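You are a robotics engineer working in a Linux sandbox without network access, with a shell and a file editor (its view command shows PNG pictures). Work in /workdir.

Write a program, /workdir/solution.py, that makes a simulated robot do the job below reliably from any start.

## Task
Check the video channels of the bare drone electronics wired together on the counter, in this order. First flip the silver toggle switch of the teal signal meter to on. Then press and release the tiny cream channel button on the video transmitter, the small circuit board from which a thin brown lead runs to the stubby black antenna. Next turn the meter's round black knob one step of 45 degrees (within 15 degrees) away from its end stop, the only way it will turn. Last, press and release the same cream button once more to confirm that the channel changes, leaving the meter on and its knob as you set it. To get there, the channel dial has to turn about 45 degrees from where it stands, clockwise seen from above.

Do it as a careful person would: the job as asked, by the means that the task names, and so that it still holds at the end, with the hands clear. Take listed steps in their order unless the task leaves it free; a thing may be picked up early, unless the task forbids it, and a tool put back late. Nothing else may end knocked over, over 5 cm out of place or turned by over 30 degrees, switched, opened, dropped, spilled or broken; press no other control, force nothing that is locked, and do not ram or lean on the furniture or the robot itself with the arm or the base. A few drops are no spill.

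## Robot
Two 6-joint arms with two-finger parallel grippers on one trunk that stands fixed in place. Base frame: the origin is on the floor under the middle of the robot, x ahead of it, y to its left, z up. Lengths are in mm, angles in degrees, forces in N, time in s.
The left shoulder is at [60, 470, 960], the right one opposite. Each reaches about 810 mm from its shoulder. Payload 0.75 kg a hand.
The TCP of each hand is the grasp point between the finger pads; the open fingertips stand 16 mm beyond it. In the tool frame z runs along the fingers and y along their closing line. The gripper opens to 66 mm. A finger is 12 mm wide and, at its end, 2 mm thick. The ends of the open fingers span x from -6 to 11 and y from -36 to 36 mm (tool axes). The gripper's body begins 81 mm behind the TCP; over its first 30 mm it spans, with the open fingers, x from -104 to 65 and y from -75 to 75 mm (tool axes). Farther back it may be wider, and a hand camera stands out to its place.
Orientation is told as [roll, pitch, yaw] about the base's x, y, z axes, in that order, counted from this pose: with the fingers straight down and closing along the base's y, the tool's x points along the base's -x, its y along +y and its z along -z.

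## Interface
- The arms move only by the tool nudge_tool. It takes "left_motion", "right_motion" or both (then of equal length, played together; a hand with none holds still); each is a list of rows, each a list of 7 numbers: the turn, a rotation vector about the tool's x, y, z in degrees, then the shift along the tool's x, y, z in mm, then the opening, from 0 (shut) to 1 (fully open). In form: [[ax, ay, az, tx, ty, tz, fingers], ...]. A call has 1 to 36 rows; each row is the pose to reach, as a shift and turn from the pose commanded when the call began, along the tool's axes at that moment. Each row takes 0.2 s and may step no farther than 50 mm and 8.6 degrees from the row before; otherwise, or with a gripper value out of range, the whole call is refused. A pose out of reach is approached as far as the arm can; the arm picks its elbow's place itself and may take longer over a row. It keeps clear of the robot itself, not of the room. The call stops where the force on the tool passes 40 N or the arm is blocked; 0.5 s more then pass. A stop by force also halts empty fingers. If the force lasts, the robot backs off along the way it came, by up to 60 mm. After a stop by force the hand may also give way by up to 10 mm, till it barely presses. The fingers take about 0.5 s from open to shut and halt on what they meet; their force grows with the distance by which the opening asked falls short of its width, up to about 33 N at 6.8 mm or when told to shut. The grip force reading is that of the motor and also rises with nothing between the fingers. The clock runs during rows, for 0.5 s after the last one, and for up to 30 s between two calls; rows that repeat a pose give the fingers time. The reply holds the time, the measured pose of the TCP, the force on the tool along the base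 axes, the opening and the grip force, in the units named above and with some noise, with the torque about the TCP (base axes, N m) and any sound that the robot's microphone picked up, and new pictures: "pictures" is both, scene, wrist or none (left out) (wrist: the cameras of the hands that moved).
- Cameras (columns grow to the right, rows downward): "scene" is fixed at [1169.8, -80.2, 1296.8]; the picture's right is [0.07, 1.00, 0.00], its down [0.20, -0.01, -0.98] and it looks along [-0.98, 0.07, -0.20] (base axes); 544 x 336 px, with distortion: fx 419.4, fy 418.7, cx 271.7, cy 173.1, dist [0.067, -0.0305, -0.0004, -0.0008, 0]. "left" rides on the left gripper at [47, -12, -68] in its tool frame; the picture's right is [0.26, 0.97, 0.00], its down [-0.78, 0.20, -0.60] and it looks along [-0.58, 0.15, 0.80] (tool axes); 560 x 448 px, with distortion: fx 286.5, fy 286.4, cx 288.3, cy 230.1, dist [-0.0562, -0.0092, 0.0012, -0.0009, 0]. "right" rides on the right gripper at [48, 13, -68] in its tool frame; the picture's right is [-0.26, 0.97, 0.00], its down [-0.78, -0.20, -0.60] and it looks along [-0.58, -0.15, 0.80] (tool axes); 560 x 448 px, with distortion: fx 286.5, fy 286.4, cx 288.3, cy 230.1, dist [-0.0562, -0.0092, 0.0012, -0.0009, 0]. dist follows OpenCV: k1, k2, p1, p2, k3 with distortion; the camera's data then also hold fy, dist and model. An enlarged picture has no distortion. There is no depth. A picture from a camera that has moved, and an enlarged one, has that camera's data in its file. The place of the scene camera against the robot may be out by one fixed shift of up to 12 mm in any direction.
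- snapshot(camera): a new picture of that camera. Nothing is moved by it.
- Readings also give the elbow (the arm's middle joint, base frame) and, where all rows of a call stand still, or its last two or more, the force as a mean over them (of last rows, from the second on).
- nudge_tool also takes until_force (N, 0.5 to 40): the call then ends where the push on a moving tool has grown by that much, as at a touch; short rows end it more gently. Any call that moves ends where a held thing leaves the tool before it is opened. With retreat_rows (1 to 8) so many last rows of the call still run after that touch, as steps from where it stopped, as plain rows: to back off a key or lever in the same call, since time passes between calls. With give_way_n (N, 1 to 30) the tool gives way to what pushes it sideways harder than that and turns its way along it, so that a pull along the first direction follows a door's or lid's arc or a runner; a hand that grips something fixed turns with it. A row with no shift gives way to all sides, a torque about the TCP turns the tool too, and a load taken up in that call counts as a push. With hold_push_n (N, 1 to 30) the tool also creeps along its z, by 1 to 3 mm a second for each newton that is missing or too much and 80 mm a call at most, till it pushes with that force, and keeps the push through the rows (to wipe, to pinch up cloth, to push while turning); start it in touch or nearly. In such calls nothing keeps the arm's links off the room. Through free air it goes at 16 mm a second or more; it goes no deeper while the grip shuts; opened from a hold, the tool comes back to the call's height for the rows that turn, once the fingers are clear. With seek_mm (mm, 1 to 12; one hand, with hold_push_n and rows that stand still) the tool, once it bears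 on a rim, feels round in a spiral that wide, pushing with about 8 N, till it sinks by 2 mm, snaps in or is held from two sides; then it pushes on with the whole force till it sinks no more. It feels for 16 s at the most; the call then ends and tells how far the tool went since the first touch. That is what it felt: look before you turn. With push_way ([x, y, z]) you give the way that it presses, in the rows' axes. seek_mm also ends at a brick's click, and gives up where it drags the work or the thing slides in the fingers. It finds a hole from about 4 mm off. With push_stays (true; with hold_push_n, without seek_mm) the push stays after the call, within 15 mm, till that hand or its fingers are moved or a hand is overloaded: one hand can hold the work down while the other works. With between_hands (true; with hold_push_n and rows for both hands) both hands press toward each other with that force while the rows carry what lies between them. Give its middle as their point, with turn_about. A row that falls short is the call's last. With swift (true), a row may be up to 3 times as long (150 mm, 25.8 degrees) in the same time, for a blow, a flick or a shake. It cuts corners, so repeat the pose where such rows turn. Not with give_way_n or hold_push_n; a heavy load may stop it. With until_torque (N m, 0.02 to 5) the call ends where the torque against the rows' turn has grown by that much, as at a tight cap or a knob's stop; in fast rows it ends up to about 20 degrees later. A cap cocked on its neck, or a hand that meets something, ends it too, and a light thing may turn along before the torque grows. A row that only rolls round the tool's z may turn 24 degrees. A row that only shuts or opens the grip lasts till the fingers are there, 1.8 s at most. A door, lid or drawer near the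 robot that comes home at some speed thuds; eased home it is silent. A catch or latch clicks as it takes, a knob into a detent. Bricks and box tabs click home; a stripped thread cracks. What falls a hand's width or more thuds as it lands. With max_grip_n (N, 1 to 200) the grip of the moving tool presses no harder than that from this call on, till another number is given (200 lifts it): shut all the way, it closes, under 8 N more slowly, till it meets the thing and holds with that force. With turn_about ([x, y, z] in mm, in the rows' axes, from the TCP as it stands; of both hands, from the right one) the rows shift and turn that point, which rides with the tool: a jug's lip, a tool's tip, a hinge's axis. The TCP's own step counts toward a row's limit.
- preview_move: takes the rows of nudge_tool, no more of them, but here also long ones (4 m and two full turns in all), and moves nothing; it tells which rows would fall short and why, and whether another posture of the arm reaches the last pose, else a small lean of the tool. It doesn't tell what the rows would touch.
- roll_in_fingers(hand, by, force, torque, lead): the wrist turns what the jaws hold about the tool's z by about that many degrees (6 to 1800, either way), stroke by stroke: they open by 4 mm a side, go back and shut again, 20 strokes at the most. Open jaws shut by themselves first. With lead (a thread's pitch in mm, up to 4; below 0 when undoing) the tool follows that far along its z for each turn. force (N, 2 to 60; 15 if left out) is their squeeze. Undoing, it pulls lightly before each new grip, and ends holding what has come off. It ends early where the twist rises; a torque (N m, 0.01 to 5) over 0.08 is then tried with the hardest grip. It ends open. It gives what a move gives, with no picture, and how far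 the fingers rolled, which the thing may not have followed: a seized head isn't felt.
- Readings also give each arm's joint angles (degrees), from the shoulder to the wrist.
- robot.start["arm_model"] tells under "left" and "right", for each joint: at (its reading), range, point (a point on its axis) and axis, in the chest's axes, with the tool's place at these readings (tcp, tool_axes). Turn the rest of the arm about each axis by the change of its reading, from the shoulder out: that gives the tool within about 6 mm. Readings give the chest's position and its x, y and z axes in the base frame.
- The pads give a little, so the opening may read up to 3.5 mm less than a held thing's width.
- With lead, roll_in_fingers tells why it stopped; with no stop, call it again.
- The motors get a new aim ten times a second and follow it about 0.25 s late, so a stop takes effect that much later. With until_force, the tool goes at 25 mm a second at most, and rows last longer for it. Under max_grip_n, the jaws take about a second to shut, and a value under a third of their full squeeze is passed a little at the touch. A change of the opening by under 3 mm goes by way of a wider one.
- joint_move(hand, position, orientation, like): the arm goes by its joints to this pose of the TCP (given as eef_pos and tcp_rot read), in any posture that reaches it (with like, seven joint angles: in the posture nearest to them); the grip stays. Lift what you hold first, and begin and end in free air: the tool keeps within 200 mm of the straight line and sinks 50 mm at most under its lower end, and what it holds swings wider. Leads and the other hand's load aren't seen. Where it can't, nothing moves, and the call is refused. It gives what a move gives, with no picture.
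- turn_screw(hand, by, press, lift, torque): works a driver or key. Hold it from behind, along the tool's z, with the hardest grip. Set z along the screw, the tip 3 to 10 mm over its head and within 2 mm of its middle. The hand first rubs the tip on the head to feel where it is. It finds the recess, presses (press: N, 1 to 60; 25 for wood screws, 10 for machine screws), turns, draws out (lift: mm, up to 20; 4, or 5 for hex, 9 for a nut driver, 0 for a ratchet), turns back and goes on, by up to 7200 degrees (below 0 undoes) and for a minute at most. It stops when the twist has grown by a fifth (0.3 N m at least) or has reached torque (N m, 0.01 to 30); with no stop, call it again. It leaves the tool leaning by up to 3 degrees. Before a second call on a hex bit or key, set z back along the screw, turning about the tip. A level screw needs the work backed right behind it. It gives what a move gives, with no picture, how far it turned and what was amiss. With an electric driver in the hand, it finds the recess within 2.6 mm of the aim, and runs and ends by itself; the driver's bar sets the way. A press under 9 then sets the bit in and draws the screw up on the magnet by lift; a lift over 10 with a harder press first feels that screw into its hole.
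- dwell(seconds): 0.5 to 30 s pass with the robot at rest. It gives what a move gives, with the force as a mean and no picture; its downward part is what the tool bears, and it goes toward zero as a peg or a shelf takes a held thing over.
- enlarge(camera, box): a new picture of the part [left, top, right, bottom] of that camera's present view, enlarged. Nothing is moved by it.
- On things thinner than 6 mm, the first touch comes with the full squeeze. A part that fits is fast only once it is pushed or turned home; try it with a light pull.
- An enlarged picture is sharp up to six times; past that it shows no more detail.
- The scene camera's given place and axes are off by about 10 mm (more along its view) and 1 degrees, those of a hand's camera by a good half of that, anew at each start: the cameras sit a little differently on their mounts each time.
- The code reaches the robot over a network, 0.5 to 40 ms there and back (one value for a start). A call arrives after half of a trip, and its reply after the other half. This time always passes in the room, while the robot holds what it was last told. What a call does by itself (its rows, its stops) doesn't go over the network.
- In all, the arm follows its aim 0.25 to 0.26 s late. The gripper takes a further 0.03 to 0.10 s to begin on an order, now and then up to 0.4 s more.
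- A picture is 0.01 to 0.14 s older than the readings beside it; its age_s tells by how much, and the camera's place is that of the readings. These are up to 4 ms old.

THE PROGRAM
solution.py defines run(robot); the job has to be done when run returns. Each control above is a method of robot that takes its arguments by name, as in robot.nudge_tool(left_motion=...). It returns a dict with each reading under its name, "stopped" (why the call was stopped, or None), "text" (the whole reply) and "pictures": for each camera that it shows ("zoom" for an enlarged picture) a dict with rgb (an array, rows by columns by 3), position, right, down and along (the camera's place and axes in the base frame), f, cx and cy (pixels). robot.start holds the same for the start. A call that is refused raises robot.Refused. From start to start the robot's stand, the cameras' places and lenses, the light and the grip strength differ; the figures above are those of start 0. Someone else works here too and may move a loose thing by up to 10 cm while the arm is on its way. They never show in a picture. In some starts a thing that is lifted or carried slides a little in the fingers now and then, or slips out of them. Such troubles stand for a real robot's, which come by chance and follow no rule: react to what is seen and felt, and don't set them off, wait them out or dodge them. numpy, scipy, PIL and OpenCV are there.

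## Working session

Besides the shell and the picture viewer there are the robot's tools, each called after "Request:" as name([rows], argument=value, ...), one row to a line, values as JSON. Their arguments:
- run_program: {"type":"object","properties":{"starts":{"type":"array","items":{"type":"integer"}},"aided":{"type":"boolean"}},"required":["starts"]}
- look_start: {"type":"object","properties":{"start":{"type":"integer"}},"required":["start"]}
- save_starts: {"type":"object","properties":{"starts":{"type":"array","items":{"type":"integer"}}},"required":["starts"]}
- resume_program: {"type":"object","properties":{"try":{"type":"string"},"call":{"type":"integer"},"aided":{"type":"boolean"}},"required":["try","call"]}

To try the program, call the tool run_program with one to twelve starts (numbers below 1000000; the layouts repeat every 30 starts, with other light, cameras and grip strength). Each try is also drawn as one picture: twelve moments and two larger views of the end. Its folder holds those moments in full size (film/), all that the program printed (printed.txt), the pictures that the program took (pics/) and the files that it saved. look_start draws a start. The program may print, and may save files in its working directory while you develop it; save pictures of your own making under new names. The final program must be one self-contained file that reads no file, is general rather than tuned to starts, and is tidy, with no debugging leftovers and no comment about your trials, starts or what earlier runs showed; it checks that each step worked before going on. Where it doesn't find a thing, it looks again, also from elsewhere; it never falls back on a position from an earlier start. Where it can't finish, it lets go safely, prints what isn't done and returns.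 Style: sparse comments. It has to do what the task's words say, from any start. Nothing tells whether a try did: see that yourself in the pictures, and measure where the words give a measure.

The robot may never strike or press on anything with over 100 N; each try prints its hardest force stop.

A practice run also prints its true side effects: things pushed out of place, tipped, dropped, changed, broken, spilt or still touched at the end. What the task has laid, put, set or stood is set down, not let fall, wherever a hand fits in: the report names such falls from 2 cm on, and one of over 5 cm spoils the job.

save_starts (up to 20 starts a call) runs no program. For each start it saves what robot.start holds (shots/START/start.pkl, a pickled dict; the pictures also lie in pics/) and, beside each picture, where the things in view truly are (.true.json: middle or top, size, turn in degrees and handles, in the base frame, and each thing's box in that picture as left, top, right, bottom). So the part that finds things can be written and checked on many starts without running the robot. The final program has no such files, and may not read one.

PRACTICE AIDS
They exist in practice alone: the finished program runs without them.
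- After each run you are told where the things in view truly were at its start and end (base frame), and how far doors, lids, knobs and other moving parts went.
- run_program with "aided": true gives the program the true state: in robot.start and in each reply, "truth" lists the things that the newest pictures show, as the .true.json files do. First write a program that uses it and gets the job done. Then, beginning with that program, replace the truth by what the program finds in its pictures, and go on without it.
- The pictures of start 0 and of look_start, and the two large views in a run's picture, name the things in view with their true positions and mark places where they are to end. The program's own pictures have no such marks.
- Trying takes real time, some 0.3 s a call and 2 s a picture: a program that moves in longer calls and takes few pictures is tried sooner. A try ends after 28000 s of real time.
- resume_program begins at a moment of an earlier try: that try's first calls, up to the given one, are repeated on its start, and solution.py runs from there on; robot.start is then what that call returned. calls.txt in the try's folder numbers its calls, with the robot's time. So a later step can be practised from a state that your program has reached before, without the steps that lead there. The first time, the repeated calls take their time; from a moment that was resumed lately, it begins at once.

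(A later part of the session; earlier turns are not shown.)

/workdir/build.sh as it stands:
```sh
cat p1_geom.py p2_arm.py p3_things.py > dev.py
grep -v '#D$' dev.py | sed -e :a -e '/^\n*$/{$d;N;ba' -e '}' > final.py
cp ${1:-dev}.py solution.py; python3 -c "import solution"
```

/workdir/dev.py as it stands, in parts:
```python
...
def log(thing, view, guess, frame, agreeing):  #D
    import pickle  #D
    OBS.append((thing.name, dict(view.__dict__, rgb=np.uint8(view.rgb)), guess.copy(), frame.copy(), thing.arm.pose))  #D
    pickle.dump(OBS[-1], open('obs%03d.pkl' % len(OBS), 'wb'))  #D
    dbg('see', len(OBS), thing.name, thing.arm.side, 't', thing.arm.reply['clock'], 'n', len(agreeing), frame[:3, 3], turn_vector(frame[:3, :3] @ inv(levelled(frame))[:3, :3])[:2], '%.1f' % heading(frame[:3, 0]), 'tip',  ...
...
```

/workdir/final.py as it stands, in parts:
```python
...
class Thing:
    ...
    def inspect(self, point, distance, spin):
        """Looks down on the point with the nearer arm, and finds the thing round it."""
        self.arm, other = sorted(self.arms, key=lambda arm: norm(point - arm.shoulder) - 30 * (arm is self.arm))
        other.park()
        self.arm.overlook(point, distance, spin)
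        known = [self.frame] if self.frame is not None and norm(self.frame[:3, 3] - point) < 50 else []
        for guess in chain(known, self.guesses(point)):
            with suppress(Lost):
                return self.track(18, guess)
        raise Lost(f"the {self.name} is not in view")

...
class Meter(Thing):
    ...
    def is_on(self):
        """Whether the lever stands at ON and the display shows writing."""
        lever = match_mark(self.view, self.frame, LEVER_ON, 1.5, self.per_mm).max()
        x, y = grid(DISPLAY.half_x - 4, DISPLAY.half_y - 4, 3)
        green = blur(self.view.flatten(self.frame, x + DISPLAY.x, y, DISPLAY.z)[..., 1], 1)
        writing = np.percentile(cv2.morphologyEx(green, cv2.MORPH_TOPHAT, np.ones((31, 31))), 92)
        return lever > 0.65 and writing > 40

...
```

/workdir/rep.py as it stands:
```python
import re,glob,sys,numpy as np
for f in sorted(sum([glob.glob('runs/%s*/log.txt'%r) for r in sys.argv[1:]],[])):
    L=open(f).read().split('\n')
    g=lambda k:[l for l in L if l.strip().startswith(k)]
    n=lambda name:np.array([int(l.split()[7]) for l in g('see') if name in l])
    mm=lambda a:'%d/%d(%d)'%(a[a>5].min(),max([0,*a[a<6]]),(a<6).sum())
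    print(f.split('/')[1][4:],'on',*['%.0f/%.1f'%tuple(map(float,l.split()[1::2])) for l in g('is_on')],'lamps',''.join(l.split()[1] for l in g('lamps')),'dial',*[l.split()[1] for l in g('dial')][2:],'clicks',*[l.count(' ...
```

Request:
run_program(starts=[1001,2022,3033,4054,5075,6116,7207,8318,9429,10530,21641,32752])

```text
start 1001: the program ran to its end; ended at 261 s after 110 calls; force stops 0; side effects: none; picture: runs/026_start1001/film.png
truly, at the start (base frame, mm): meter power switch middle [493.0, 8.0, 987.0], turned to -18.0 degrees (shut -18.0, open 18.0); channel dial middle [496.0, -38.0, 985.0], turned to -0.0 degrees (shut 0.0, open 180.0); third drone motor bell middle [450.0, 358.0, 950.0], turned to -0.0 degrees (shut 0.0, open 360.0); black battery lead middle [512.0, 456.0, 949.0]; battery pack middle [511.0, 505.0, 949.0], turned -87.0 degrees; red battery lead middle [518.0, 456.0, 949.0]; balance plug middle [509.0, 435.0, 942.0], turned -134.0 degrees; battery plug middle [518.0, 427.0, 943.0], turned 78.0 degrees; drone power socket middle [519.0, 421.0, 943.0], turned 78.0 degrees; fourth drone motor bell middle [461.0, 308.0, 947.0], turned to 0.2 degrees (shut 0.0, open 360.0); black power lead middle [515.0, 386.0, 942.0]; speed controller board middle [524.0, 357.0, 946.0], turned -86.0 degrees; flight stack case lid middle [596.0, 425.0, 974.0], turned to -0.0 degrees (shut 0.0, open 170.0); motor leads middle [563.0, 356.0, 942.0]; flight stack case middle [604.0, 432.0, 973.0], turned -51.0 degrees; drone camera middle [563.0, 329.0, 946.0], turned -80.0 degrees
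truly, at the end (base frame, mm): meter power switch middle [501.0, 8.0, 987.0], turned to 18.0 degrees (shut -18.0, open 18.0); channel dial middle [496.0, -37.0, 985.0], turned to 44.0 degrees (shut 0.0, open 180.0); third drone motor bell middle [450.0, 358.0, 950.0], turned to -0.0 degrees (shut 0.0, open 360.0); battery pack middle [511.0, 505.0, 949.0], turned -87.0 degrees; fourth drone motor bell middle [461.0, 308.0, 947.0], turned to 0.2 degrees (shut 0.0, open 360.0); speed controller board middle [524.0, 357.0, 946.0], turned -86.0 degrees; flight stack case lid middle [596.0, 425.0, 974.0], turned to -0.0 degrees (shut 0.0, open 170.0); flight stack case middle [604.0, 432.0, 973.0], turned -51.0 degrees; drone camera middle [563.0, 329.0, 946.0], turned -80.0 degrees; flight controller board middle [541.0, 280.0, 944.0], turned -84.0 degrees; first drone motor bell middle [594.0, 366.0, 947.0], turned to -0.0 degrees (shut 0.0, open 360.0); second drone motor bell middle [593.0, 318.0, 947.0], turned to 0.0 degrees (shut 0.0, open 360.0); radio receiver middle [535.0, 224.0, 942.0], turned -88.0 degrees; receiver aerial middle [537.0, 187.0, 946.0], turned -75.0 degrees; video transmitter board middle [555.0, 194.0, 943.0], turned 112.0 degrees
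truly, parts that move: meter power switch turns from -18 (shut) to 18 (open) degrees: -18 at the start, -18 to 18 on the way, 18 at the end; channel dial turns from 0 (shut) to 180 (open) degrees: -0 at the start, -0 to 44 on the way, 44 at the end; third drone motor bell turns from 0 (shut) to 360 (open) degrees: -0 at the start, -0 to -0 on the way, -0 at the end; fourth drone motor bell turns from 0 (shut) to 360 (open) degrees: 0.2 at the start, 0.2 to 0.2 on the way, 0.2 at the end; flight stack case lid turns from 0 (shut) to 170 (open) degrees: -0 at the start, -0 to -0 on the way, -0 at the end; throttle stick turns from -26 (shut) to 26 (open) degrees: -26 at the start, -26 to -26 on the way, -26 at the end; throttle stick gimbal turns from -26 (shut) to 26 (open) degrees: -0 at the start, -0 to -0 on the way, -0 at the end; first drone motor bell turns from 0 (shut) to 360 (open) degrees: -0 at the start, -0 to -0 on the way, -0 at the end

start 2022: the program ran to its end; ended at 283 s after 112 calls; force stops 0; side effects: none; picture: runs/026_start2022/film.png
truly, at the start (base frame, mm): meter power switch middle [443.0, 8.0, 987.0], turned to -18.0 degrees (shut -18.0, open 18.0); channel dial middle [446.0, -38.0, 985.0], turned to -0.0 degrees (shut 0.0, open 180.0); third drone motor bell middle [400.0, 358.0, 950.0], turned to -0.0 degrees (shut 0.0, open 360.0); third drone motor middle [406.0, 361.0, 947.0], turned 35.0 degrees; black battery lead middle [462.0, 456.0, 949.0]; battery pack middle [461.0, 505.0, 949.0], turned -87.0 degrees; red battery lead middle [468.0, 456.0, 949.0]; balance plug middle [459.0, 435.0, 942.0], turned -134.0 degrees; motor leads middle [432.0, 354.0, 946.0]; battery plug middle [468.0, 427.0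, 943.0], turned 78.0 degrees; drone power socket middle [469.0, 421.0, 943.0], turned 78.0 degrees; black power lead middle [465.0, 386.0, 942.0]; fourth drone motor middle [413.0, 317.0, 947.0], turned 9.0 degrees; fourth drone motor bell middle [411.0, 308.0, 947.0], turned to 0.2 degrees (shut 0.0, open 360.0); motor leads middle [436.0, 331.0, 945.0]; red power lead middle [477.0, 387.0, 942.0]
truly, at the end (base frame, mm): meter power switch middle [453.0, 9.0, 987.0], turned to 18.0 degrees (shut -18.0, open 18.0); channel dial middle [447.0, -37.0, 985.0], turned to 45.4 degrees (shut 0.0, open 180.0); third drone motor bell middle [400.0, 358.0, 950.0], turned to -0.0 degrees (shut 0.0, open 360.0); black battery lead middle [462.0, 456.0, 949.0]; battery pack middle [461.0, 505.0, 949.0], turned -87.0 degrees; red battery lead middle [468.0, 456.0, 949.0]; motor leads middle [432.0, 354.0, 946.0]; drone power socket middle [469.0, 421.0, 943.0], turned 78.0 degrees; fourth drone motor bell middle [411.0, 308.0, 947.0], turned to 0.2 degrees (shut 0.0, open 360.0); motor leads middle [436.0, 331.0, 945.0]; red power lead middle [477.0, 387.0, 942.0]; speed controller board middle [474.0, 357.0, 946.0], turned -86.0 degrees; flight stack case lid middle [546.0, 425.0, 974.0], turned to -0.0 degrees (shut 0.0, open 170.0); flight stack case middle [554.0, 432.0, 973.0], turned -51.0 degrees; ribbon cable middle [480.0, 310.0, 944.0]; motor leads middle [513.0, 356.0, 942.0]
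truly, parts that move: meter power switch turns from -18 (shut) to 18 (open) degrees: -18 at the start, -18 to 18 on the way, 18 at the end; channel dial turns from 0 (shut) to 180 (open) degrees: -0 at the start, -0 to 45.4 on the way, 45.4 at the end; third drone motor bell turns from 0 (shut) to 360 (open) degrees: -0 at the start, -0 to -0 on the way, -0 at the end; fourth drone motor bell turns from 0 (shut) to 360 (open) degrees: 0.2 at the start, 0.2 to 0.2 on the way, 0.2 at the end; flight stack case lid turns from 0 (shut) to 170 (open) degrees: -0 at the start, -0 to -0 on the way, -0 at the end; first drone motor bell turns from 0 (shut) to 360 (open) degrees: -0 at the start, -0 to -0 on the way, -0 at the end; second drone motor bell turns from 0 (shut) to 360 (open) degrees: 0 at the start, 0 to 0 on the way, 0 at the end; channel button slides from 0 (shut) to 0 (open) mm: -0 at the start, -0 to 0.5 on the way, -0 at the end

start 3033: the program ran to its end; ended at 292 s after 114 calls; force stops 0; side effects: none; picture: runs/026_start3033/film.png
truly, at the start (base frame, mm): meter power switch middle [443.0, -42.0, 987.0], turned to -18.0 degrees (shut -18.0, open 18.0); channel dial middle [446.0, -88.0, 985.0], turned to -0.0 degrees (shut 0.0, open 180.0); battery pack middle [461.0, 455.0, 949.0], turned -87.0 degrees; black battery lead middle [462.0, 406.0, 949.0]; red battery lead middle [468.0, 406.0, 949.0]; balance plug middle [459.0, 385.0, 942.0], turned -134.0 degrees; third drone motor bell middle [400.0, 308.0, 950.0], turned to -0.0 degrees (shut 0.0, open 360.0); battery plug middle [468.0, 377.0, 943.0], turned 78.0 degrees; drone power socket middle [469.0, 371.0, 943.0], turned 78.0 degrees; motor leads middle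 [432.0, 304.0, 946.0]; black power lead middle [465.0, 336.0, 942.0]; fourth drone motor middle [413.0, 267.0, 947.0], turned 9.0 degrees; motor leads middle [436.0, 281.0, 945.0]; fourth drone motor bell middle [411.0, 258.0, 947.0], turned to 0.2 degrees (shut 0.0, open 360.0); flight stack case lid middle [546.0, 375.0, 974.0], turned to -0.0 degrees (shut 0.0, open 170.0); speed controller board middle [474.0, 307.0, 946.0], turned -86.0 degrees
truly, at the end (base frame, mm): meter power switch middle [452.0, -39.0, 987.0], turned to 18.0 degrees (shut -18.0, open 18.0); channel dial middle [445.0, -85.0, 985.0], turned to 41.7 degrees (shut 0.0, open 180.0); third drone motor bell middle [400.0, 308.0, 950.0], turned to -0.0 degrees (shut 0.0, open 360.0); motor leads middle [432.0, 304.0, 946.0]; black power lead middle [465.0, 336.0, 942.0]; fourth drone motor middle [413.0, 267.0, 947.0], turned 9.0 degrees; motor leads middle [436.0, 281.0, 945.0]; fourth drone motor bell middle [411.0, 258.0, 947.0], turned to 0.2 degrees (shut 0.0, open 360.0); speed controller board middle [474.0, 307.0, 946.0], turned -86.0 degrees; ribbon cable middle [480.0, 260.0, 944.0]; drone camera middle [513.0, 279.0, 946.0], turned -80.0 degrees; flight controller board middle [491.0, 230.0, 944.0], turned -84.0 degrees; receiver wires middle [485.0, 201.0, 944.0]; transmitter control wire middle [497.0, 188.0, 944.0]; transmitter power wire middle [502.0, 190.0, 943.0]; transmitter video wire middle [503.0, 189.0, 945.0]
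truly, parts that move: meter power switch turns from -18 (shut) to 18 (open) degrees: -18 at the start, -18 to 18 on the way, 18 at the end; channel dial turns from 0 (shut) to 180 (open) degrees: -0 at the start, -0 to 41.7 on the way, 41.7 at the end; third drone motor bell turns from 0 (shut) to 360 (open) degrees: -0 at the start, -0 to -0 on the way, -0 at the end; fourth drone motor bell turns from 0 (shut) to 360 (open) degrees: 0.2 at the start, 0.2 to 0.2 on the way, 0.2 at the end; flight stack case lid turns from 0 (shut) to 170 (open) degrees: -0 at the start, -0 to -0 on the way, -0 at the end; channel button slides from 0 (shut) to 0 (open) mm: -0 at the start, -0 to 0.5 on the way, -0 at the end; first drone motor bell turns from 0 (shut) to 360 (open) degrees: -0 at the start, -0 to -0 on the way, -0 at the end; second drone motor bell turns from 0 (shut) to 360 (open) degrees: 0 at the start, 0 to 0 on the way, 0 at the end

start 4054: the program ran to its end; ended at 377 s after 143 calls; force stops 0; side effects: none; picture: runs/026_start4054/film.png
truly, at the start (base frame, mm): meter power switch middle [443.0, 8.0, 987.0], turned to -18.0 degrees (shut -18.0, open 18.0); channel dial middle [446.0, -38.0, 985.0], turned to -0.0 degrees (shut 0.0, open 180.0); third drone motor bell middle [400.0, 358.0, 950.0], turned to -0.0 degrees (shut 0.0, open 360.0); third drone motor middle [406.0, 361.0, 947.0], turned 35.0 degrees; black battery lead middle [462.0, 456.0, 949.0]; battery pack middle [461.0, 505.0, 949.0], turned -87.0 degrees; red battery lead middle [468.0, 456.0, 949.0]; balance plug middle [459.0, 435.0, 942.0], turned -134.0 degrees; motor leads middle [432.0, 354.0, 946.0]; battery plug middle [468.0, 427.0, 943.0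], turned 78.0 degrees; drone power socket middle [469.0, 421.0, 943.0], turned 78.0 degrees; fourth drone motor middle [413.0, 317.0, 947.0], turned 9.0 degrees; black power lead middle [465.0, 386.0, 942.0]; fourth drone motor bell middle [411.0, 308.0, 947.0], turned to 0.2 degrees (shut 0.0, open 360.0); motor leads middle [436.0, 331.0, 945.0]; speed controller board middle [474.0, 357.0, 946.0], turned -86.0 degrees
truly, at the end (base frame, mm): meter power switch middle [453.0, 11.0, 987.0], turned to 18.0 degrees (shut -18.0, open 18.0); channel dial middle [446.0, -35.0, 985.0], turned to 43.3 degrees (shut 0.0, open 180.0); third drone motor bell middle [400.0, 358.0, 950.0], turned to -0.0 degrees (shut 0.0, open 360.0); third drone motor middle [406.0, 361.0, 947.0], turned 35.0 degrees; motor leads middle [432.0, 354.0, 946.0]; fourth drone motor middle [413.0, 317.0, 947.0], turned 9.0 degrees; fourth drone motor bell middle [411.0, 308.0, 947.0], turned to 0.2 degrees (shut 0.0, open 360.0); motor leads middle [436.0, 331.0, 945.0]; speed controller board middle [474.0, 357.0, 946.0], turned -86.0 degrees; ribbon cable middle [480.0, 310.0, 944.0]; flight controller board middle [491.0, 280.0, 944.0], turned -84.0 degrees; receiver wires middle [485.0, 251.0, 944.0]; transmitter control wire middle [497.0, 238.0, 944.0]; transmitter power wire middle [502.0, 240.0, 943.0]; transmitter video wire middle [503.0, 239.0, 945.0]; radio receiver middle [485.0, 224.0, 942.0], turned -88.0 degrees
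truly, parts that move: meter power switch turns from -18 (shut) to 18 (open) degrees: -18 at the start, -18 to 18 on the way, 18 at the end; channel dial turns from 0 (shut) to 180 (open) degrees: -0 at the start, -0 to 43.3 on the way, 43.3 at the end; third drone motor bell turns from 0 (shut) to 360 (open) degrees: -0 at the start, -0 to -0 on the way, -0 at the end; fourth drone motor bell turns from 0 (shut) to 360 (open) degrees: 0.2 at the start, 0.2 to 0.2 on the way, 0.2 at the end; flight stack case lid turns from 0 (shut) to 170 (open) degrees: -0 at the start, -0 to -0 on the way, -0 at the end; first drone motor bell turns from 0 (shut) to 360 (open) degrees: -0 at the start, -0 to -0 on the way, -0 at the end; channel button slides from 0 (shut) to 0 (open) mm: -0 at the start, -0 to 0.5 on the way, -0 at the end; throttle stick turns from -26 (shut) to 26 (open) degrees: -26 at the start, -26 to -26 on the way, -26 at the end
Looking again: the fingertips drifted off the button.

start 5075: the program ran to its end; ended at 273 s after 112 calls; force stops 0; side effects: none; picture: runs/026_start5075/film.png
truly, at the start (base frame, mm): meter power switch middle [393.0, 8.0, 987.0], turned to -18.0 degrees (shut -18.0, open 18.0); channel dial middle [396.0, -38.0, 985.0], turned to -0.0 degrees (shut 0.0, open 180.0); black battery lead middle [412.0, 456.0, 949.0]; battery pack middle [411.0, 505.0, 949.0], turned -87.0 degrees; red battery lead middle [418.0, 456.0, 949.0]; balance lead middle [414.0, 457.0, 946.0]; third drone motor bell middle [350.0, 358.0, 950.0], turned to -0.0 degrees (shut 0.0, open 360.0); balance plug middle [409.0, 435.0, 942.0], turned -134.0 degrees; third drone motor middle [356.0, 361.0, 947.0], turned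 35.0 degrees; battery plug middle [418.0, 427.0, 943.0], turned 78.0 degrees; drone power socket middle [419.0, 421.0, 943.0], turned 78.0 degrees; motor leads middle [382.0, 354.0, 946.0]; red power lead middle [427.0, 387.0, 942.0]; motor leads middle [386.0, 331.0, 945.0]; fourth drone motor middle [363.0, 317.0, 947.0], turned 9.0 degrees; flight stack case lid middle [496.0, 425.0, 974.0], turned to -0.0 degrees (shut 0.0, open 170.0)
truly, at the end (base frame, mm): meter power switch middle [399.0, 8.0, 987.0], turned to 18.0 degrees (shut -18.0, open 18.0); channel dial middle [392.0, -38.0, 985.0], turned to 41.2 degrees (shut 0.0, open 180.0); black battery lead middle [412.0, 456.0, 949.0]; battery pack middle [411.0, 505.0, 949.0], turned -87.0 degrees; red battery lead middle [418.0, 456.0, 949.0]; third drone motor bell middle [350.0, 358.0, 950.0], turned to -0.0 degrees (shut 0.0, open 360.0); balance lead middle [414.0, 457.0, 946.0]; third drone motor middle [356.0, 361.0, 947.0], turned 35.0 degrees; balance plug middle [409.0, 435.0, 942.0], turned -134.0 degrees; battery plug middle [418.0, 427.0, 943.0], turned 78.0 degrees; drone power socket middle [419.0, 421.0, 943.0], turned 78.0 degrees; motor leads middle [382.0, 354.0, 946.0]; black power lead middle [415.0, 386.0, 942.0]; red power lead middle [427.0, 387.0, 942.0]; motor leads middle [386.0, 331.0, 945.0]; fourth drone motor middle [363.0, 317.0, 947.0], turned 9.0 degrees
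truly, parts that move: meter power switch turns from -18 (shut) to 18 (open) degrees: -18 at the start, -18 to 18 on the way, 18 at the end; channel dial turns from 0 (shut) to 180 (open) degrees: -0 at the start, -0 to 41.2 on the way, 41.2 at the end; third drone motor bell turns from 0 (shut) to 360 (open) degrees: -0 at the start, -0 to -0 on the way, -0 at the end; flight stack case lid turns from 0 (shut) to 170 (open) degrees: -0 at the start, -0 to -0 on the way, -0 at the end; first drone motor bell turns from 0 (shut) to 360 (open) degrees: -0 at the start, -0 to -0 on the way, -0 at the end; throttle stick turns from -26 (shut) to 26 (open) degrees: -26 at the start, -26 to -26 on the way, -26 at the end; throttle stick gimbal turns from -26 (shut) to 26 (open) degrees: -0 at the start, -0 to -0 on the way, -0 at the end; bind button slides from 0 (shut) to 2 (open) mm: -0 at the start, -0 to -0 on the way, -0 at the end

start 6116: the program ran to its end; ended at 218 s after 98 calls; force stops 0; side effects: none; picture: runs/026_start6116/film.png
truly, at the start (base frame, mm): meter power switch middle [493.0, 8.0, 987.0], turned to -18.0 degrees (shut -18.0, open 18.0); channel dial middle [496.0, -38.0, 985.0], turned to -0.0 degrees (shut 0.0, open 180.0); third drone motor bell middle [450.0, 358.0, 950.0], turned to -0.0 degrees (shut 0.0, open 360.0); third drone motor middle [456.0, 361.0, 947.0], turned 35.0 degrees; black battery lead middle [512.0, 456.0, 949.0]; battery pack middle [511.0, 505.0, 949.0], turned -87.0 degrees; red battery lead middle [518.0, 456.0, 949.0]; balance plug middle [509.0, 435.0, 942.0], turned -134.0 degrees; motor leads middle [482.0, 354.0, 946.0]; fourth drone motor middle [463.0, 317.0, 947.0],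 turned 9.0 degrees; battery plug middle [518.0, 427.0, 943.0], turned 78.0 degrees; drone power socket middle [519.0, 421.0, 943.0], turned 78.0 degrees; fourth drone motor bell middle [461.0, 308.0, 947.0], turned to 0.2 degrees (shut 0.0, open 360.0); motor leads middle [486.0, 331.0, 945.0]; black power lead middle [515.0, 386.0, 942.0]; speed controller board middle [524.0, 357.0, 946.0], turned -86.0 degrees
truly, at the end (base frame, mm): meter power switch middle [501.0, 8.0, 987.0], turned to 18.0 degrees (shut -18.0, open 18.0); channel dial middle [496.0, -38.0, 985.0], turned to 43.6 degrees (shut 0.0, open 180.0); third drone motor bell middle [450.0, 358.0, 950.0], turned to -0.0 degrees (shut 0.0, open 360.0); third drone motor middle [456.0, 361.0, 947.0], turned 35.0 degrees; motor leads middle [482.0, 354.0, 946.0]; fourth drone motor middle [463.0, 317.0, 947.0], turned 9.0 degrees; fourth drone motor bell middle [461.0, 308.0, 947.0], turned to 0.2 degrees (shut 0.0, open 360.0); motor leads middle [486.0, 331.0, 945.0]; speed controller board middle [524.0, 357.0, 946.0], turned -86.0 degrees; ribbon plug middle [526.0, 322.0, 946.0], turned -86.0 degrees; ribbon cable middle [530.0, 310.0, 944.0]; drone camera middle [563.0, 329.0, 946.0], turned -80.0 degrees; flight controller board middle [541.0, 280.0, 944.0], turned -84.0 degrees; receiver wires middle [535.0, 251.0, 944.0]; transmitter control wire middle [547.0, 238.0, 944.0]; radio receiver middle [535.0, 224.0, 942.0], turned -88.0 degrees
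truly, parts that move: meter power switch turns from -18 (shut) to 18 (open) degrees: -18 at the start, -18 to 18 on the way, 18 at the end; channel dial turns from 0 (shut) to 180 (open) degrees: -0 at the start, -0 to 43.6 on the way, 43.6 at the end; third drone motor bell turns from 0 (shut) to 360 (open) degrees: -0 at the start, -0 to -0 on the way, -0 at the end; fourth drone motor bell turns from 0 (shut) to 360 (open) degrees: 0.2 at the start, 0.2 to 0.2 on the way, 0.2 at the end; flight stack case lid turns from 0 (shut) to 170 (open) degrees: -0 at the start, -0 to -0 on the way, -0 at the end; channel button slides from 0 (shut) to 0 (open) mm: -0 at the start, -0 to 0.5 on the way, -0 at the end; throttle stick turns from -26 (shut) to 26 (open) degrees: -26 at the start, -26 to -26 on the way, -26 at the end; throttle stick gimbal turns from -26 (shut) to 26 (open) degrees: -0 at the start, -0 to -0 on the way, -0 at the end

start 7207: the program ran to its end; ended at 288 s after 117 calls; force stops 0; side effects: none; picture: runs/026_start7207/film.png
truly, at the start (base frame, mm): meter power switch middle [443.0, 8.0, 987.0], turned to -18.0 degrees (shut -18.0, open 18.0); channel dial middle [446.0, -38.0, 985.0], turned to -0.0 degrees (shut 0.0, open 180.0); third drone motor bell middle [400.0, 358.0, 950.0], turned to -0.0 degrees (shut 0.0, open 360.0); third drone motor middle [406.0, 361.0, 947.0], turned 35.0 degrees; black battery lead middle [462.0, 456.0, 949.0]; battery pack middle [461.0, 505.0, 949.0], turned -87.0 degrees; red battery lead middle [468.0, 456.0, 949.0]; balance plug middle [459.0, 435.0, 942.0], turned -134.0 degrees; battery plug middle [468.0, 427.0, 943.0], turned 78.0 degrees; drone power socket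 middle [469.0, 421.0, 943.0], turned 78.0 degrees; fourth drone motor middle [413.0, 317.0, 947.0], turned 9.0 degrees; black power lead middle [465.0, 386.0, 942.0]; fourth drone motor bell middle [411.0, 308.0, 947.0], turned to 0.2 degrees (shut 0.0, open 360.0); motor leads middle [436.0, 331.0, 945.0]; speed controller board middle [474.0, 357.0, 946.0], turned -86.0 degrees; flight stack case lid middle [546.0, 425.0, 974.0], turned to -0.0 degrees (shut 0.0, open 170.0)
truly, at the end (base frame, mm): meter power switch middle [451.0, 10.0, 987.0], turned to 18.0 degrees (shut -18.0, open 18.0); channel dial middle [444.0, -36.0, 985.0], turned to 42.2 degrees (shut 0.0, open 180.0); third drone motor bell middle [400.0, 358.0, 950.0], turned to -0.0 degrees (shut 0.0, open 360.0); battery pack middle [461.0, 505.0, 949.0], turned -87.0 degrees; fourth drone motor bell middle [411.0, 308.0, 947.0], turned to 0.2 degrees (shut 0.0, open 360.0); speed controller board middle [474.0, 357.0, 946.0], turned -86.0 degrees; flight stack case lid middle [546.0, 425.0, 974.0], turned to -0.0 degrees (shut 0.0, open 170.0); flight stack case middle [554.0, 432.0, 973.0], turned -51.0 degrees; drone camera middle [513.0, 329.0, 946.0], turned -80.0 degrees; first drone motor bell middle [544.0, 366.0, 947.0], turned to -0.0 degrees (shut 0.0, open 360.0); flight controller board middle [490.0, 280.0, 944.0], turned -84.0 degrees; second drone motor bell middle [543.0, 318.0, 947.0], turned to 0.0 degrees (shut 0.0, open 360.0); radio receiver middle [485.0, 224.0, 942.0], turned -88.0 degrees; receiver aerial middle [487.0, 187.0, 946.0], turned -75.0 degrees; video transmitter board middle [505.0, 194.0, 943.0], turned 115.0 degrees; hex driver middle [643.0, -383.0, 947.0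], turned -88.0 degrees
truly, parts that move: meter power switch turns from -18 (shut) to 18 (open) degrees: -18 at the start, -18 to 18 on the way, 18 at the end; channel dial turns from 0 (shut) to 180 (open) degrees: -0 at the start, -0 to 42.2 on the way, 42.2 at the end; third drone motor bell turns from 0 (shut) to 360 (open) degrees: -0 at the start, -0 to -0 on the way, -0 at the end; fourth drone motor bell turns from 0 (shut) to 360 (open) degrees: 0.2 at the start, 0.2 to 0.2 on the way, 0.2 at the end; flight stack case lid turns from 0 (shut) to 170 (open) degrees: -0 at the start, -0 to -0 on the way, -0 at the end; throttle stick turns from -26 (shut) to 26 (open) degrees: -26 at the start, -26 to -26 on the way, -26 at the end; first drone motor bell turns from 0 (shut) to 360 (open) degrees: -0 at the start, -0 to -0 on the way, -0 at the end; second drone motor bell turns from 0 (shut) to 360 (open) degrees: 0 at the start, 0 to 0 on the way, 0 at the end

start 8318: the program ran to its end; ended at 252 s after 108 calls; force stops 0; side effects: none; picture: runs/026_start8318/film.png
truly, at the start (base frame, mm): meter power switch middle [493.0, 8.0, 987.0], turned to -18.0 degrees (shut -18.0, open 18.0); channel dial middle [496.0, -38.0, 985.0], turned to -0.0 degrees (shut 0.0, open 180.0); third drone motor bell middle [450.0, 358.0, 950.0], turned to -0.0 degrees (shut 0.0, open 360.0); third drone motor middle [456.0, 361.0, 947.0], turned 35.0 degrees; black battery lead middle [512.0, 456.0, 949.0]; battery pack middle [511.0, 505.0, 949.0], turned -87.0 degrees; red battery lead middle [518.0, 456.0, 949.0]; balance plug middle [509.0, 435.0, 942.0], turned -134.0 degrees; motor leads middle [482.0, 354.0, 946.0]; fourth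 drone motor middle [463.0, 317.0, 947.0], turned 9.0 degrees; battery plug middle [518.0, 427.0, 943.0], turned 78.0 degrees; drone power socket middle [519.0, 421.0, 943.0], turned 78.0 degrees; fourth drone motor bell middle [461.0, 308.0, 947.0], turned to 0.2 degrees (shut 0.0, open 360.0); motor leads middle [486.0, 331.0, 945.0]; black power lead middle [515.0, 386.0, 942.0]; red power lead middle [527.0, 387.0, 942.0]
truly, at the end (base frame, mm): meter power switch middle [502.0, 10.0, 987.0], turned to 18.0 degrees (shut -18.0, open 18.0); channel dial middle [495.0, -36.0, 985.0], turned to 42.8 degrees (shut 0.0, open 180.0); third drone motor bell middle [450.0, 358.0, 950.0], turned to -0.0 degrees (shut 0.0, open 360.0); third drone motor middle [456.0, 361.0, 947.0], turned 35.0 degrees; battery pack middle [511.0, 505.0, 949.0], turned -87.0 degrees; motor leads middle [482.0, 354.0, 946.0]; fourth drone motor middle [463.0, 317.0, 947.0], turned 9.0 degrees; fourth drone motor bell middle [461.0, 308.0, 947.0], turned to 0.2 degrees (shut 0.0, open 360.0); motor leads middle [486.0, 331.0, 945.0]; red power lead middle [527.0, 387.0, 942.0]; speed controller board middle [524.0, 357.0, 946.0], turned -86.0 degrees; flight stack case lid middle [596.0, 425.0, 974.0], turned to -0.0 degrees (shut 0.0, open 170.0); ribbon cable middle [530.0, 310.0, 944.0]; motor leads middle [563.0, 356.0, 942.0]; flight stack case middle [604.0, 432.0, 973.0], turned -51.0 degrees; drone camera middle [563.0, 329.0, 946.0], turned -80.0 degrees
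truly, parts that move: meter power switch turns from -18 (shut) to 18 (open) degrees: -18 at the start, -18 to 18 on the way, 18 at the end; channel dial turns from 0 (shut) to 180 (open) degrees: -0 at the start, -0 to 42.8 on the way, 42.8 at the end; third drone motor bell turns from 0 (shut) to 360 (open) degrees: -0 at the start, -0 to -0 on the way, -0 at the end; fourth drone motor bell turns from 0 (shut) to 360 (open) degrees: 0.2 at the start, 0.2 to 0.2 on the way, 0.2 at the end; throttle stick turns from -26 (shut) to 26 (open) degrees: -26 at the start, -26 to -26 on the way, -26 at the end; flight stack case lid turns from 0 (shut) to 170 (open) degrees: -0 at the start, -0 to -0 on the way, -0 at the end; first drone motor bell turns from 0 (shut) to 360 (open) degrees: -0 at the start, -0 to -0 on the way, -0 at the end; channel button slides from 0 (shut) to 0 (open) mm: -0 at the start, -0 to 0.5 on the way, -0 at the end

start 9429: the program ran to its end; ended at 304 s after 118 calls; force stops 0; side effects: none; picture: runs/026_start9429/film.png
truly, at the start (base frame, mm): meter power switch middle [443.0, -42.0, 987.0], turned to -18.0 degrees (shut -18.0, open 18.0); channel dial middle [446.0, -88.0, 985.0], turned to -0.0 degrees (shut 0.0, open 180.0); battery pack middle [461.0, 455.0, 949.0], turned -87.0 degrees; black battery lead middle [462.0, 406.0, 949.0]; balance lead middle [464.0, 407.0, 946.0]; red battery lead middle [468.0, 406.0, 949.0]; balance plug middle [459.0, 385.0, 942.0], turned -134.0 degrees; third drone motor bell middle [400.0, 308.0, 950.0], turned to -0.0 degrees (shut 0.0, open 360.0); third drone motor middle [406.0, 311.0, 947.0], turned 35.0 degrees; drone power socket middle [469.0, 371.0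, 943.0], turned 78.0 degrees; motor leads middle [432.0, 304.0, 946.0]; red power lead middle [477.0, 337.0, 942.0]; fourth drone motor middle [413.0, 267.0, 947.0], turned 9.0 degrees; motor leads middle [436.0, 281.0, 945.0]; fourth drone motor bell middle [411.0, 258.0, 947.0], turned to 0.2 degrees (shut 0.0, open 360.0); flight stack case lid middle [546.0, 375.0, 974.0], turned to -0.0 degrees (shut 0.0, open 170.0)
truly, at the end (base frame, mm): meter power switch middle [452.0, -41.0, 987.0], turned to 18.0 degrees (shut -18.0, open 18.0); channel dial middle [444.0, -87.0, 985.0], turned to 41.8 degrees (shut 0.0, open 180.0); battery pack middle [461.0, 455.0, 949.0], turned -87.0 degrees; black battery lead middle [462.0, 406.0, 949.0]; red battery lead middle [468.0, 406.0, 949.0]; third drone motor bell middle [400.0, 308.0, 950.0], turned to -0.0 degrees (shut 0.0, open 360.0); drone power socket middle [469.0, 371.0, 943.0], turned 78.0 degrees; motor leads middle [432.0, 304.0, 946.0]; red power lead middle [477.0, 337.0, 942.0]; motor leads middle [436.0, 281.0, 945.0]; fourth drone motor bell middle [411.0, 258.0, 947.0], turned to 0.2 degrees (shut 0.0, open 360.0); flight stack case lid middle [546.0, 375.0, 974.0], turned to -0.0 degrees (shut 0.0, open 170.0); speed controller board middle [474.0, 307.0, 946.0], turned -94.0 degrees; flight stack case middle [554.0, 382.0, 973.0], turned -51.0 degrees; motor leads middle [513.0, 306.0, 942.0]; ribbon cable middle [481.0, 260.0, 944.0]
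truly, parts that move: meter power switch turns from -18 (shut) to 18 (open) degrees: -18 at the start, -18 to 18 on the way, 18 at the end; channel dial turns from 0 (shut) to 180 (open) degrees: -0 at the start, -0 to 41.8 on the way, 41.8 at the end; third drone motor bell turns from 0 (shut) to 360 (open) degrees: -0 at the start, -0 to -0 on the way, -0 at the end; fourth drone motor bell turns from 0 (shut) to 360 (open) degrees: 0.2 at the start, 0.2 to 0.2 on the way, 0.2 at the end; flight stack case lid turns from 0 (shut) to 170 (open) degrees: -0 at the start, -0 to -0 on the way, -0 at the end; first drone motor bell turns from 0 (shut) to 360 (open) degrees: -0 at the start, -0 to -0 on the way, -0 at the end; second drone motor bell turns from 0 (shut) to 360 (open) degrees: 0 at the start, 0 to 0 on the way, 0 at the end; channel button slides from 0 (shut) to 0 (open) mm: -0 at the start, -0 to 0.5 on the way, -0 at the end

start 10530: the program ran to its end; ended at 280 s after 107 calls; force stops 0; side effects: none; picture: runs/026_start10530/film.png
truly, at the start (base frame, mm): meter power switch middle [443.0, -42.0, 987.0], turned to -18.0 degrees (shut -18.0, open 18.0); channel dial middle [446.0, -88.0, 985.0], turned to -0.0 degrees (shut 0.0, open 180.0); battery pack middle [461.0, 455.0, 949.0], turned -87.0 degrees; black battery lead middle [462.0, 406.0, 949.0]; red battery lead middle [468.0, 406.0, 949.0]; balance plug middle [459.0, 385.0, 942.0], turned -134.0 degrees; third drone motor bell middle [400.0, 308.0, 950.0], turned to -0.0 degrees (shut 0.0, open 360.0); battery plug middle [468.0, 377.0, 943.0], turned 78.0 degrees; drone power socket middle [469.0, 371.0, 943.0], turned 78.0 degrees; motor leads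 middle [432.0, 304.0, 946.0]; red power lead middle [477.0, 337.0, 942.0]; motor leads middle [436.0, 281.0, 945.0]; fourth drone motor bell middle [411.0, 258.0, 947.0], turned to 0.2 degrees (shut 0.0, open 360.0); flight stack case lid middle [546.0, 375.0, 974.0], turned to -0.0 degrees (shut 0.0, open 170.0); speed controller board middle [474.0, 307.0, 946.0], turned -86.0 degrees; flight stack case middle [554.0, 382.0, 973.0], turned -51.0 degrees
truly, at the end (base frame, mm): meter power switch middle [452.0, -40.0, 987.0], turned to 18.0 degrees (shut -18.0, open 18.0); channel dial middle [445.0, -85.0, 985.0], turned to 42.2 degrees (shut 0.0, open 180.0); battery pack middle [461.0, 455.0, 949.0], turned -87.0 degrees; black battery lead middle [462.0, 406.0, 949.0]; balance lead middle [464.0, 407.0, 946.0]; red battery lead middle [468.0, 406.0, 949.0]; third drone motor bell middle [400.0, 308.0, 950.0], turned to -0.0 degrees (shut 0.0, open 360.0); balance plug middle [459.0, 385.0, 942.0], turned -134.0 degrees; third drone motor middle [406.0, 311.0, 947.0], turned 35.0 degrees; battery plug middle [468.0, 377.0, 943.0], turned 78.0 degrees; drone power socket middle [469.0, 371.0, 943.0], turned 78.0 degrees; motor leads middle [432.0, 304.0, 946.0]; black power lead middle [465.0, 336.0, 942.0]; red power lead middle [477.0, 337.0, 942.0]; fourth drone motor middle [413.0, 267.0, 947.0], turned 9.0 degrees; motor leads middle [436.0, 281.0, 945.0]
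truly, parts that move: meter power switch turns from -18 (shut) to 18 (open) degrees: -18 at the start, -18 to 18 on the way, 18 at the end; channel dial turns from 0 (shut) to 180 (open) degrees: -0 at the start, -0 to 42.2 on the way, 42.2 at the end; third drone motor bell turns from 0 (shut) to 360 (open) degrees: -0 at the start, -0 to -0 on the way, -0 at the end; fourth drone motor bell turns from 0 (shut) to 360 (open) degrees: 0.2 at the start, 0.2 to 0.2 on the way, 0.2 at the end; flight stack case lid turns from 0 (shut) to 170 (open) degrees: -0 at the start, -0 to -0 on the way, -0 at the end; first drone motor bell turns from 0 (shut) to 360 (open) degrees: -0 at the start, -0 to -0 on the way, -0 at the end; throttle stick turns from -26 (shut) to 26 (open) degrees: -26 at the start, -26 to -26 on the way, -26 at the end; throttle stick gimbal turns from -26 (shut) to 26 (open) degrees: -0 at the start, -0 to -0 on the way, -0 at the end

start 21641: the program ran to its end; ended at 271 s after 112 calls; force stops 0; side effects: none; picture: runs/026_start21641/film.png
truly, at the start (base frame, mm): meter power switch middle [493.0, 8.0, 987.0], turned to -18.0 degrees (shut -18.0, open 18.0); channel dial middle [496.0, -38.0, 985.0], turned to -0.0 degrees (shut 0.0, open 180.0); third drone motor bell middle [450.0, 358.0, 950.0], turned to -0.0 degrees (shut 0.0, open 360.0); third drone motor middle [456.0, 361.0, 947.0], turned 35.0 degrees; black battery lead middle [512.0, 456.0, 949.0]; battery pack middle [511.0, 505.0, 949.0], turned -87.0 degrees; red battery lead middle [518.0, 456.0, 949.0]; balance plug middle [509.0, 435.0, 942.0], turned -134.0 degrees; motor leads middle [482.0, 354.0, 946.0]; fourth drone motor middle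 [463.0, 317.0, 947.0], turned 9.0 degrees; battery plug middle [518.0, 427.0, 943.0], turned 78.0 degrees; drone power socket middle [519.0, 421.0, 943.0], turned 78.0 degrees; fourth drone motor bell middle [461.0, 308.0, 947.0], turned to 0.2 degrees (shut 0.0, open 360.0); motor leads middle [486.0, 331.0, 945.0]; black power lead middle [515.0, 386.0, 942.0]; speed controller board middle [524.0, 357.0, 946.0], turned -86.0 degrees
truly, at the end (base frame, mm): meter power switch middle [501.0, 8.0, 987.0], turned to 18.0 degrees (shut -18.0, open 18.0); channel dial middle [495.0, -37.0, 985.0], turned to 44.4 degrees (shut 0.0, open 180.0); third drone motor bell middle [450.0, 358.0, 950.0], turned to -0.0 degrees (shut 0.0, open 360.0); third drone motor middle [456.0, 361.0, 947.0], turned 35.0 degrees; motor leads middle [482.0, 354.0, 946.0]; fourth drone motor middle [463.0, 317.0, 947.0], turned 9.0 degrees; fourth drone motor bell middle [461.0, 308.0, 947.0], turned to 0.2 degrees (shut 0.0, open 360.0); motor leads middle [486.0, 331.0, 945.0]; speed controller board middle [524.0, 357.0, 946.0], turned -86.0 degrees; ribbon cable middle [530.0, 310.0, 944.0]; flight controller board middle [540.0, 280.0, 944.0], turned -84.0 degrees; receiver wires middle [535.0, 251.0, 944.0]; transmitter control wire middle [548.0, 238.0, 944.0]; radio receiver middle [534.0, 224.0, 942.0], turned -88.0 degrees; transmitter power wire middle [553.0, 240.0, 944.0]; transmitter video wire middle [554.0, 239.0, 945.0]
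truly, parts that move: meter power switch turns from -18 (shut) to 18 (open) degrees: -18 at the start, -18 to 18 on the way, 18 at the end; channel dial turns from 0 (shut) to 180 (open) degrees: -0 at the start, -0 to 44.4 on the way, 44.4 at the end; third drone motor bell turns from 0 (shut) to 360 (open) degrees: -0 at the start, -0 to -0 on the way, -0 at the end; fourth drone motor bell turns from 0 (shut) to 360 (open) degrees: 0.2 at the start, 0.2 to 0.2 on the way, 0.2 at the end; throttle stick gimbal turns from -26 (shut) to 26 (open) degrees: -0 at the start, -0 to -0 on the way, -0 at the end; flight stack case lid turns from 0 (shut) to 170 (open) degrees: -0 at the start, -0 to -0 on the way, -0 at the end; channel button slides from 0 (shut) to 0 (open) mm: -0 at the start, -0 to 0.5 on the way, -0 at the end; bind button slides from 0 (shut) to 2 (open) mm: -0 at the start, -0 to -0 on the way, -0 at the end

start 32752: the program ran to its end; ended at 288 s after 118 calls; force stops 0; side effects: none; picture: runs/026_start32752/film.png
truly, at the start (base frame, mm): meter power switch middle [393.0, 8.0, 987.0], turned to -18.0 degrees (shut -18.0, open 18.0); channel dial middle [396.0, -38.0, 985.0], turned to -0.0 degrees (shut 0.0, open 180.0); black battery lead middle [412.0, 456.0, 949.0]; battery pack middle [411.0, 505.0, 949.0], turned -87.0 degrees; red battery lead middle [418.0, 456.0, 949.0]; third drone motor bell middle [350.0, 358.0, 950.0], turned to -0.0 degrees (shut 0.0, open 360.0); balance lead middle [414.0, 457.0, 946.0]; third drone motor middle [356.0, 361.0, 947.0], turned 35.0 degrees; balance plug middle [409.0, 435.0, 942.0], turned -134.0 degrees; battery plug middle [418.0, 427.0, 943.0], turned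 78.0 degrees; drone power socket middle [419.0, 421.0, 943.0], turned 78.0 degrees; motor leads middle [382.0, 354.0, 946.0]; black power lead middle [415.0, 386.0, 942.0]; red power lead middle [427.0, 387.0, 942.0]; motor leads middle [386.0, 331.0, 945.0]; fourth drone motor middle [363.0, 317.0, 947.0], turned 9.0 degrees
truly, at the end (base frame, mm): meter power switch middle [400.0, 10.0, 987.0], turned to 18.0 degrees (shut -18.0, open 18.0); channel dial middle [394.0, -36.0, 985.0], turned to 43.0 degrees (shut 0.0, open 180.0); black battery lead middle [412.0, 456.0, 949.0]; third drone motor bell middle [350.0, 358.0, 950.0], turned to -0.0 degrees (shut 0.0, open 360.0); battery pack middle [411.0, 505.0, 949.0], turned -87.0 degrees; red battery lead middle [418.0, 456.0, 949.0]; drone power socket middle [419.0, 421.0, 943.0], turned 78.0 degrees; motor leads middle [382.0, 354.0, 946.0]; motor leads middle [386.0, 331.0, 945.0]; fourth drone motor bell middle [361.0, 308.0, 947.0], turned to 0.2 degrees (shut 0.0, open 360.0); flight stack case lid middle [496.0, 425.0, 974.0], turned to -0.0 degrees (shut 0.0, open 170.0); speed controller board middle [424.0, 357.0, 946.0], turned -97.0 degrees; motor leads middle [463.0, 356.0, 942.0]; ribbon cable middle [431.0, 310.0, 944.0]; drone camera middle [463.0, 329.0, 946.0], turned -80.0 degrees; first drone motor bell middle [494.0, 366.0, 947.0], turned to -0.0 degrees (shut 0.0, open 360.0)
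truly, parts that move: meter power switch turns from -18 (shut) to 18 (open) degrees: -18 at the start, -18 to 18 on the way, 18 at the end; channel dial turns from 0 (shut) to 180 (open) degrees: -0 at the start, -0 to 43 on the way, 43 at the end; third drone motor bell turns from 0 (shut) to 360 (open) degrees: -0 at the start, -0 to -0 on the way, -0 at the end; flight stack case lid turns from 0 (shut) to 170 (open) degrees: -0 at the start, -0 to -0 on the way, -0 at the end; first drone motor bell turns from 0 (shut) to 360 (open) degrees: -0 at the start, -0 to -0 on the way, -0 at the end; second drone motor bell turns from 0 (shut) to 360 (open) degrees: 0 at the start, 0 to 0 on the way, 0 at the end; channel button slides from 0 (shut) to 0 (open) mm: -0 at the start, -0 to 0.5 on the way, -0 at the end; fourth drone motor bell turns from 0 (shut) to 360 (open) degrees: 0.2 at the start, 0.2 to 0.2 on the way, 0.2 at the end
```

```bash
cd /workdir && python3 rep.py 026
```

```text
start1001 on 2/0.0 145/1.0 161/1.0 lamps 3441 dial 0 45 45 clicks 1 1 1 places 17 mounts 2 meter 8/0(0) board 13/0(3)
start10530 on 2/0.5 163/1.0 164/1.0 lamps 3441 dial 0 43 43 clicks 1 1 1 places 20 mounts 2 meter 12/0(0) board 12/0(0)
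start2022 on 5/0.0 140/1.0 151/1.0 lamps 3441 dial 0 46 46 clicks 1 1 1 places 22 mounts 2 meter 8/0(0) board 14/4(3)
start21641 on 2/-0.0 148/1.0 146/1.0 lamps 3441 dial 0 45 45 clicks 1 1 1 places 18 mounts 2 meter 8/0(0) board 13/0(3)
start3033 on 2/0.2 166/1.0 165/1.0 lamps 3441 dial -1 43 42 clicks 1 1 1 places 25 mounts 2 meter 11/0(0) board 14/0(0)
start32752 on 5/0.4 168/1.0 168/1.0 lamps 3441 dial 0 44 43 clicks 1 1 1 places 24 mounts 2 meter 11/0(0) board 13/4(3)
start4054 on 3/0.2 160/1.0 157/1.0 lamps 33441 dial 0 45 45 clicks 1 1 1 places 33 mounts 2 meter 9/0(0) board 13/0(3) LOST the fingertips drifted off the button
start5075 on 3/0.3 148/0.9 148/0.9 lamps 3441 dial 0 42 42 clicks 1 1 1 places 18 mounts 2 meter 11/0(0) board 13/0(3)
start6116 on 3/0.6 158/0.9 158/0.9 lamps 3441 dial -1 44 44 clicks 1 1 1 places 18 mounts 1 meter 7/0(0) board 13/0(3)
start7207 on 1/0.1 169/1.0 166/1.0 lamps 3441 dial 0 43 43 clicks 1 1 1 places 22 mounts 2 meter 8/0(0) board 14/0(3)
start8318 on 3/-0.0 155/1.0 157/1.0 lamps 3441 dial 0 44 44 clicks 1 1 1 places 16 mounts 2 meter 8/0(0) board 12/4(3)
start9429 on 2/-0.0 160/1.0 160/1.0 lamps 3441 dial 0 43 43 clicks 1 1 1 places 25 mounts 2 meter 13/0(0) board 14/0(3)
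```

```bash
cd /workdir && grep -h is_on runs/02[56]*/log.txt | awk '{printf "%s %.2f\n", ($2>40?"on":"off"), $4}' | sort | awk '{a[$1]=a[$1]" "$2} END{for(k in a) print k,a[k]}'; grep "see.*meter" runs/026_start6116/log.txt | cut -c1-140; python3 - <<'E'
import glob,re,numpy as np
M=[];D=[];Q=[]
for f in glob.glob('/workdir/runs/02[3-6]*/log.txt'):
    for l in open(f):
        if l.startswith('lamps'):
            m=re.match(r'lamps \d \[([^\]]*)\] (\S+) (\S+)',l);g=np.array(m[1].split(),float);hi=max(g.max(),float(m[2]));lo=float(m[3]);M+=list((g-lo)/(hi-lo))
        if l.startswith('dial'): D.append(float(l.split()[2]))
        if l.startswith('mount'): Q.append([float(x) for x in l.split()[-2:]])
M=np.array(M);print('lamps lit min %.2f unlit max %.2f'%(M[M>.5].min(),M[M<.5].max()),'ridge min',min(D),'mount',np.max(Q,0),np.min(Q,0))
E
grep -B4 LOST runs/026_start4054/log.txt | cut -c1-150
```

```text
on  0.93 0.93 0.94 0.94 0.95 0.96 0.97 0.97 0.98 0.98 0.98 0.98 0.98 0.98 0.98 0.98 0.98 0.98 0.98 0.98 0.98 0.99 0.99 0.99 0.99 0.99 0.99 0.99 0.99 0.99
off  -0.00 -0.00 -0.00 -0.00 -0.00 -0.00 0.00 0.00 0.06 0.16 0.17 0.21 0.31 0.34 0.39 0.43 0.53 0.63
see 1 meter left t 18.7 n 15 [511.17 -20.42 967.7 ] [-0.11  1.64] -2.2 tip [-75.92  56.92 162.02]
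see 2 meter left t 22.3 n 15 [515.52 -18.58 969.42] [-0.31  1.54] -1.8 tip [-37.98  31.68 112.02]
see 3 meter left t 24.9 n 15 [516.24 -17.93 970.07] [-0.61  1.38] -1.8 tip [-23.01  26.9  102.86]
see 4 meter left t 29.2 n 12 [517.63 -17.31 971.1 ] [-0.62  1.86] -1.7 tip [-23.25  30.23  45.3 ]
see 5 meter left t 48.7 n 14 [515.18 -19.01 969.58] [-0.18  1.61] -2.0 tip [-34.92  36.3  122.2 ]
see 16 meter left t 108.4 n 14 [515.75 -19.   969.3 ] [-0.2   1.67] -1.9 tip [-35.88  35.22 119.64]
see 17 meter left t 115.4 n 7 [520.16 -15.56 967.84] [0.33 1.3 ] -1.2 tip [-27.23 -20.62 105.65]
see 18 meter left t 120.8 n 10 [522.42 -16.24 968.52] [0.12 1.87] -1.2 tip [-24.13 -18.95  25.31]
see 19 meter left t 152.9 n 14 [514.62 -18.22 969.54] [-0.14  1.58] -2.5 tip [-30.72  36.   126.63]
see 26 meter left t 209.0 n 14 [515.08 -18.39 969.35] [-0.31  1.63] -2.4 tip [-37.2   34.42 120.07]
see 27 meter left t 211.2 n 14 [514.7  -18.27 969.59] [-0.15  1.56] -2.4 tip [-37.25  34.27 121.79]
lamps lit min 0.95 unlit max 0.16 ridge min 117.24505 mount [  0.30227758 176.        ] [1.03967217e-01 1.37000000e+02]
   place [  7.12   1.8  -22.34] [ 0.71  1.15 -0.29] [-0.15 -1.2   0.54  0.37 -0.39 -0.06]
   place [0.76 0.08 2.07] [ 0.01 -0.24 -0.16] [-0.09 -1.23  0.4   0.3  -0.32 -0.08]
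see 14 transmitter left t 122.1 n 15 [508.51 173.24 945.  ] [ 0.51 -1.9 ] -72.2 tip [ 2.22  0.45 15.25]
see 15 transmitter left t 130.4 n 15 [508.51 173.13 944.76] [ 0.62 -1.9 ] -72.2 tip [2.51 1.37 8.18]
LOST the fingertips drifted off the button
```

```bash
cd /workdir && sed -i 's/lever > 0.65/lever > 0.8/; s/- 30 \* (arm is self.arm)/- 12 * (arm is self.arm)/' p3_things.py && sh build.sh final && cmp final.py solution.py && grep -n -E "lever > |arm is self.arm" solution.py; grep -n -E "dbg|log\(|#D|pickle|open\(|truth" solution.py; grep -n "#" solution.py; md5sum solution.py
```

```text
582:        self.arm, other = sorted(self.arms, key=lambda arm: norm(point - arm.shoulder) - 12 * (arm is self.arm))
651:        return lever > 0.8 and writing > 40
16:# The fingers end in a blade that runs along the tool's x.
21:# Per joint: how far its aim must lead to keep it sliding, and the wiggle that frees it.
26:# Places that cover what the arms can reach, the middle first, and the camera's distance from what it looks at.
33:# The meter's frame: the middle of its face, with x from OFF to ON.
49:# The transmitter's frame: the top of its button, with x toward the antenna.
756:        # A firm stroke and a brisk release keep the contact from bouncing.
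35046081b555ac28da67871510036c5d  solution.py
```

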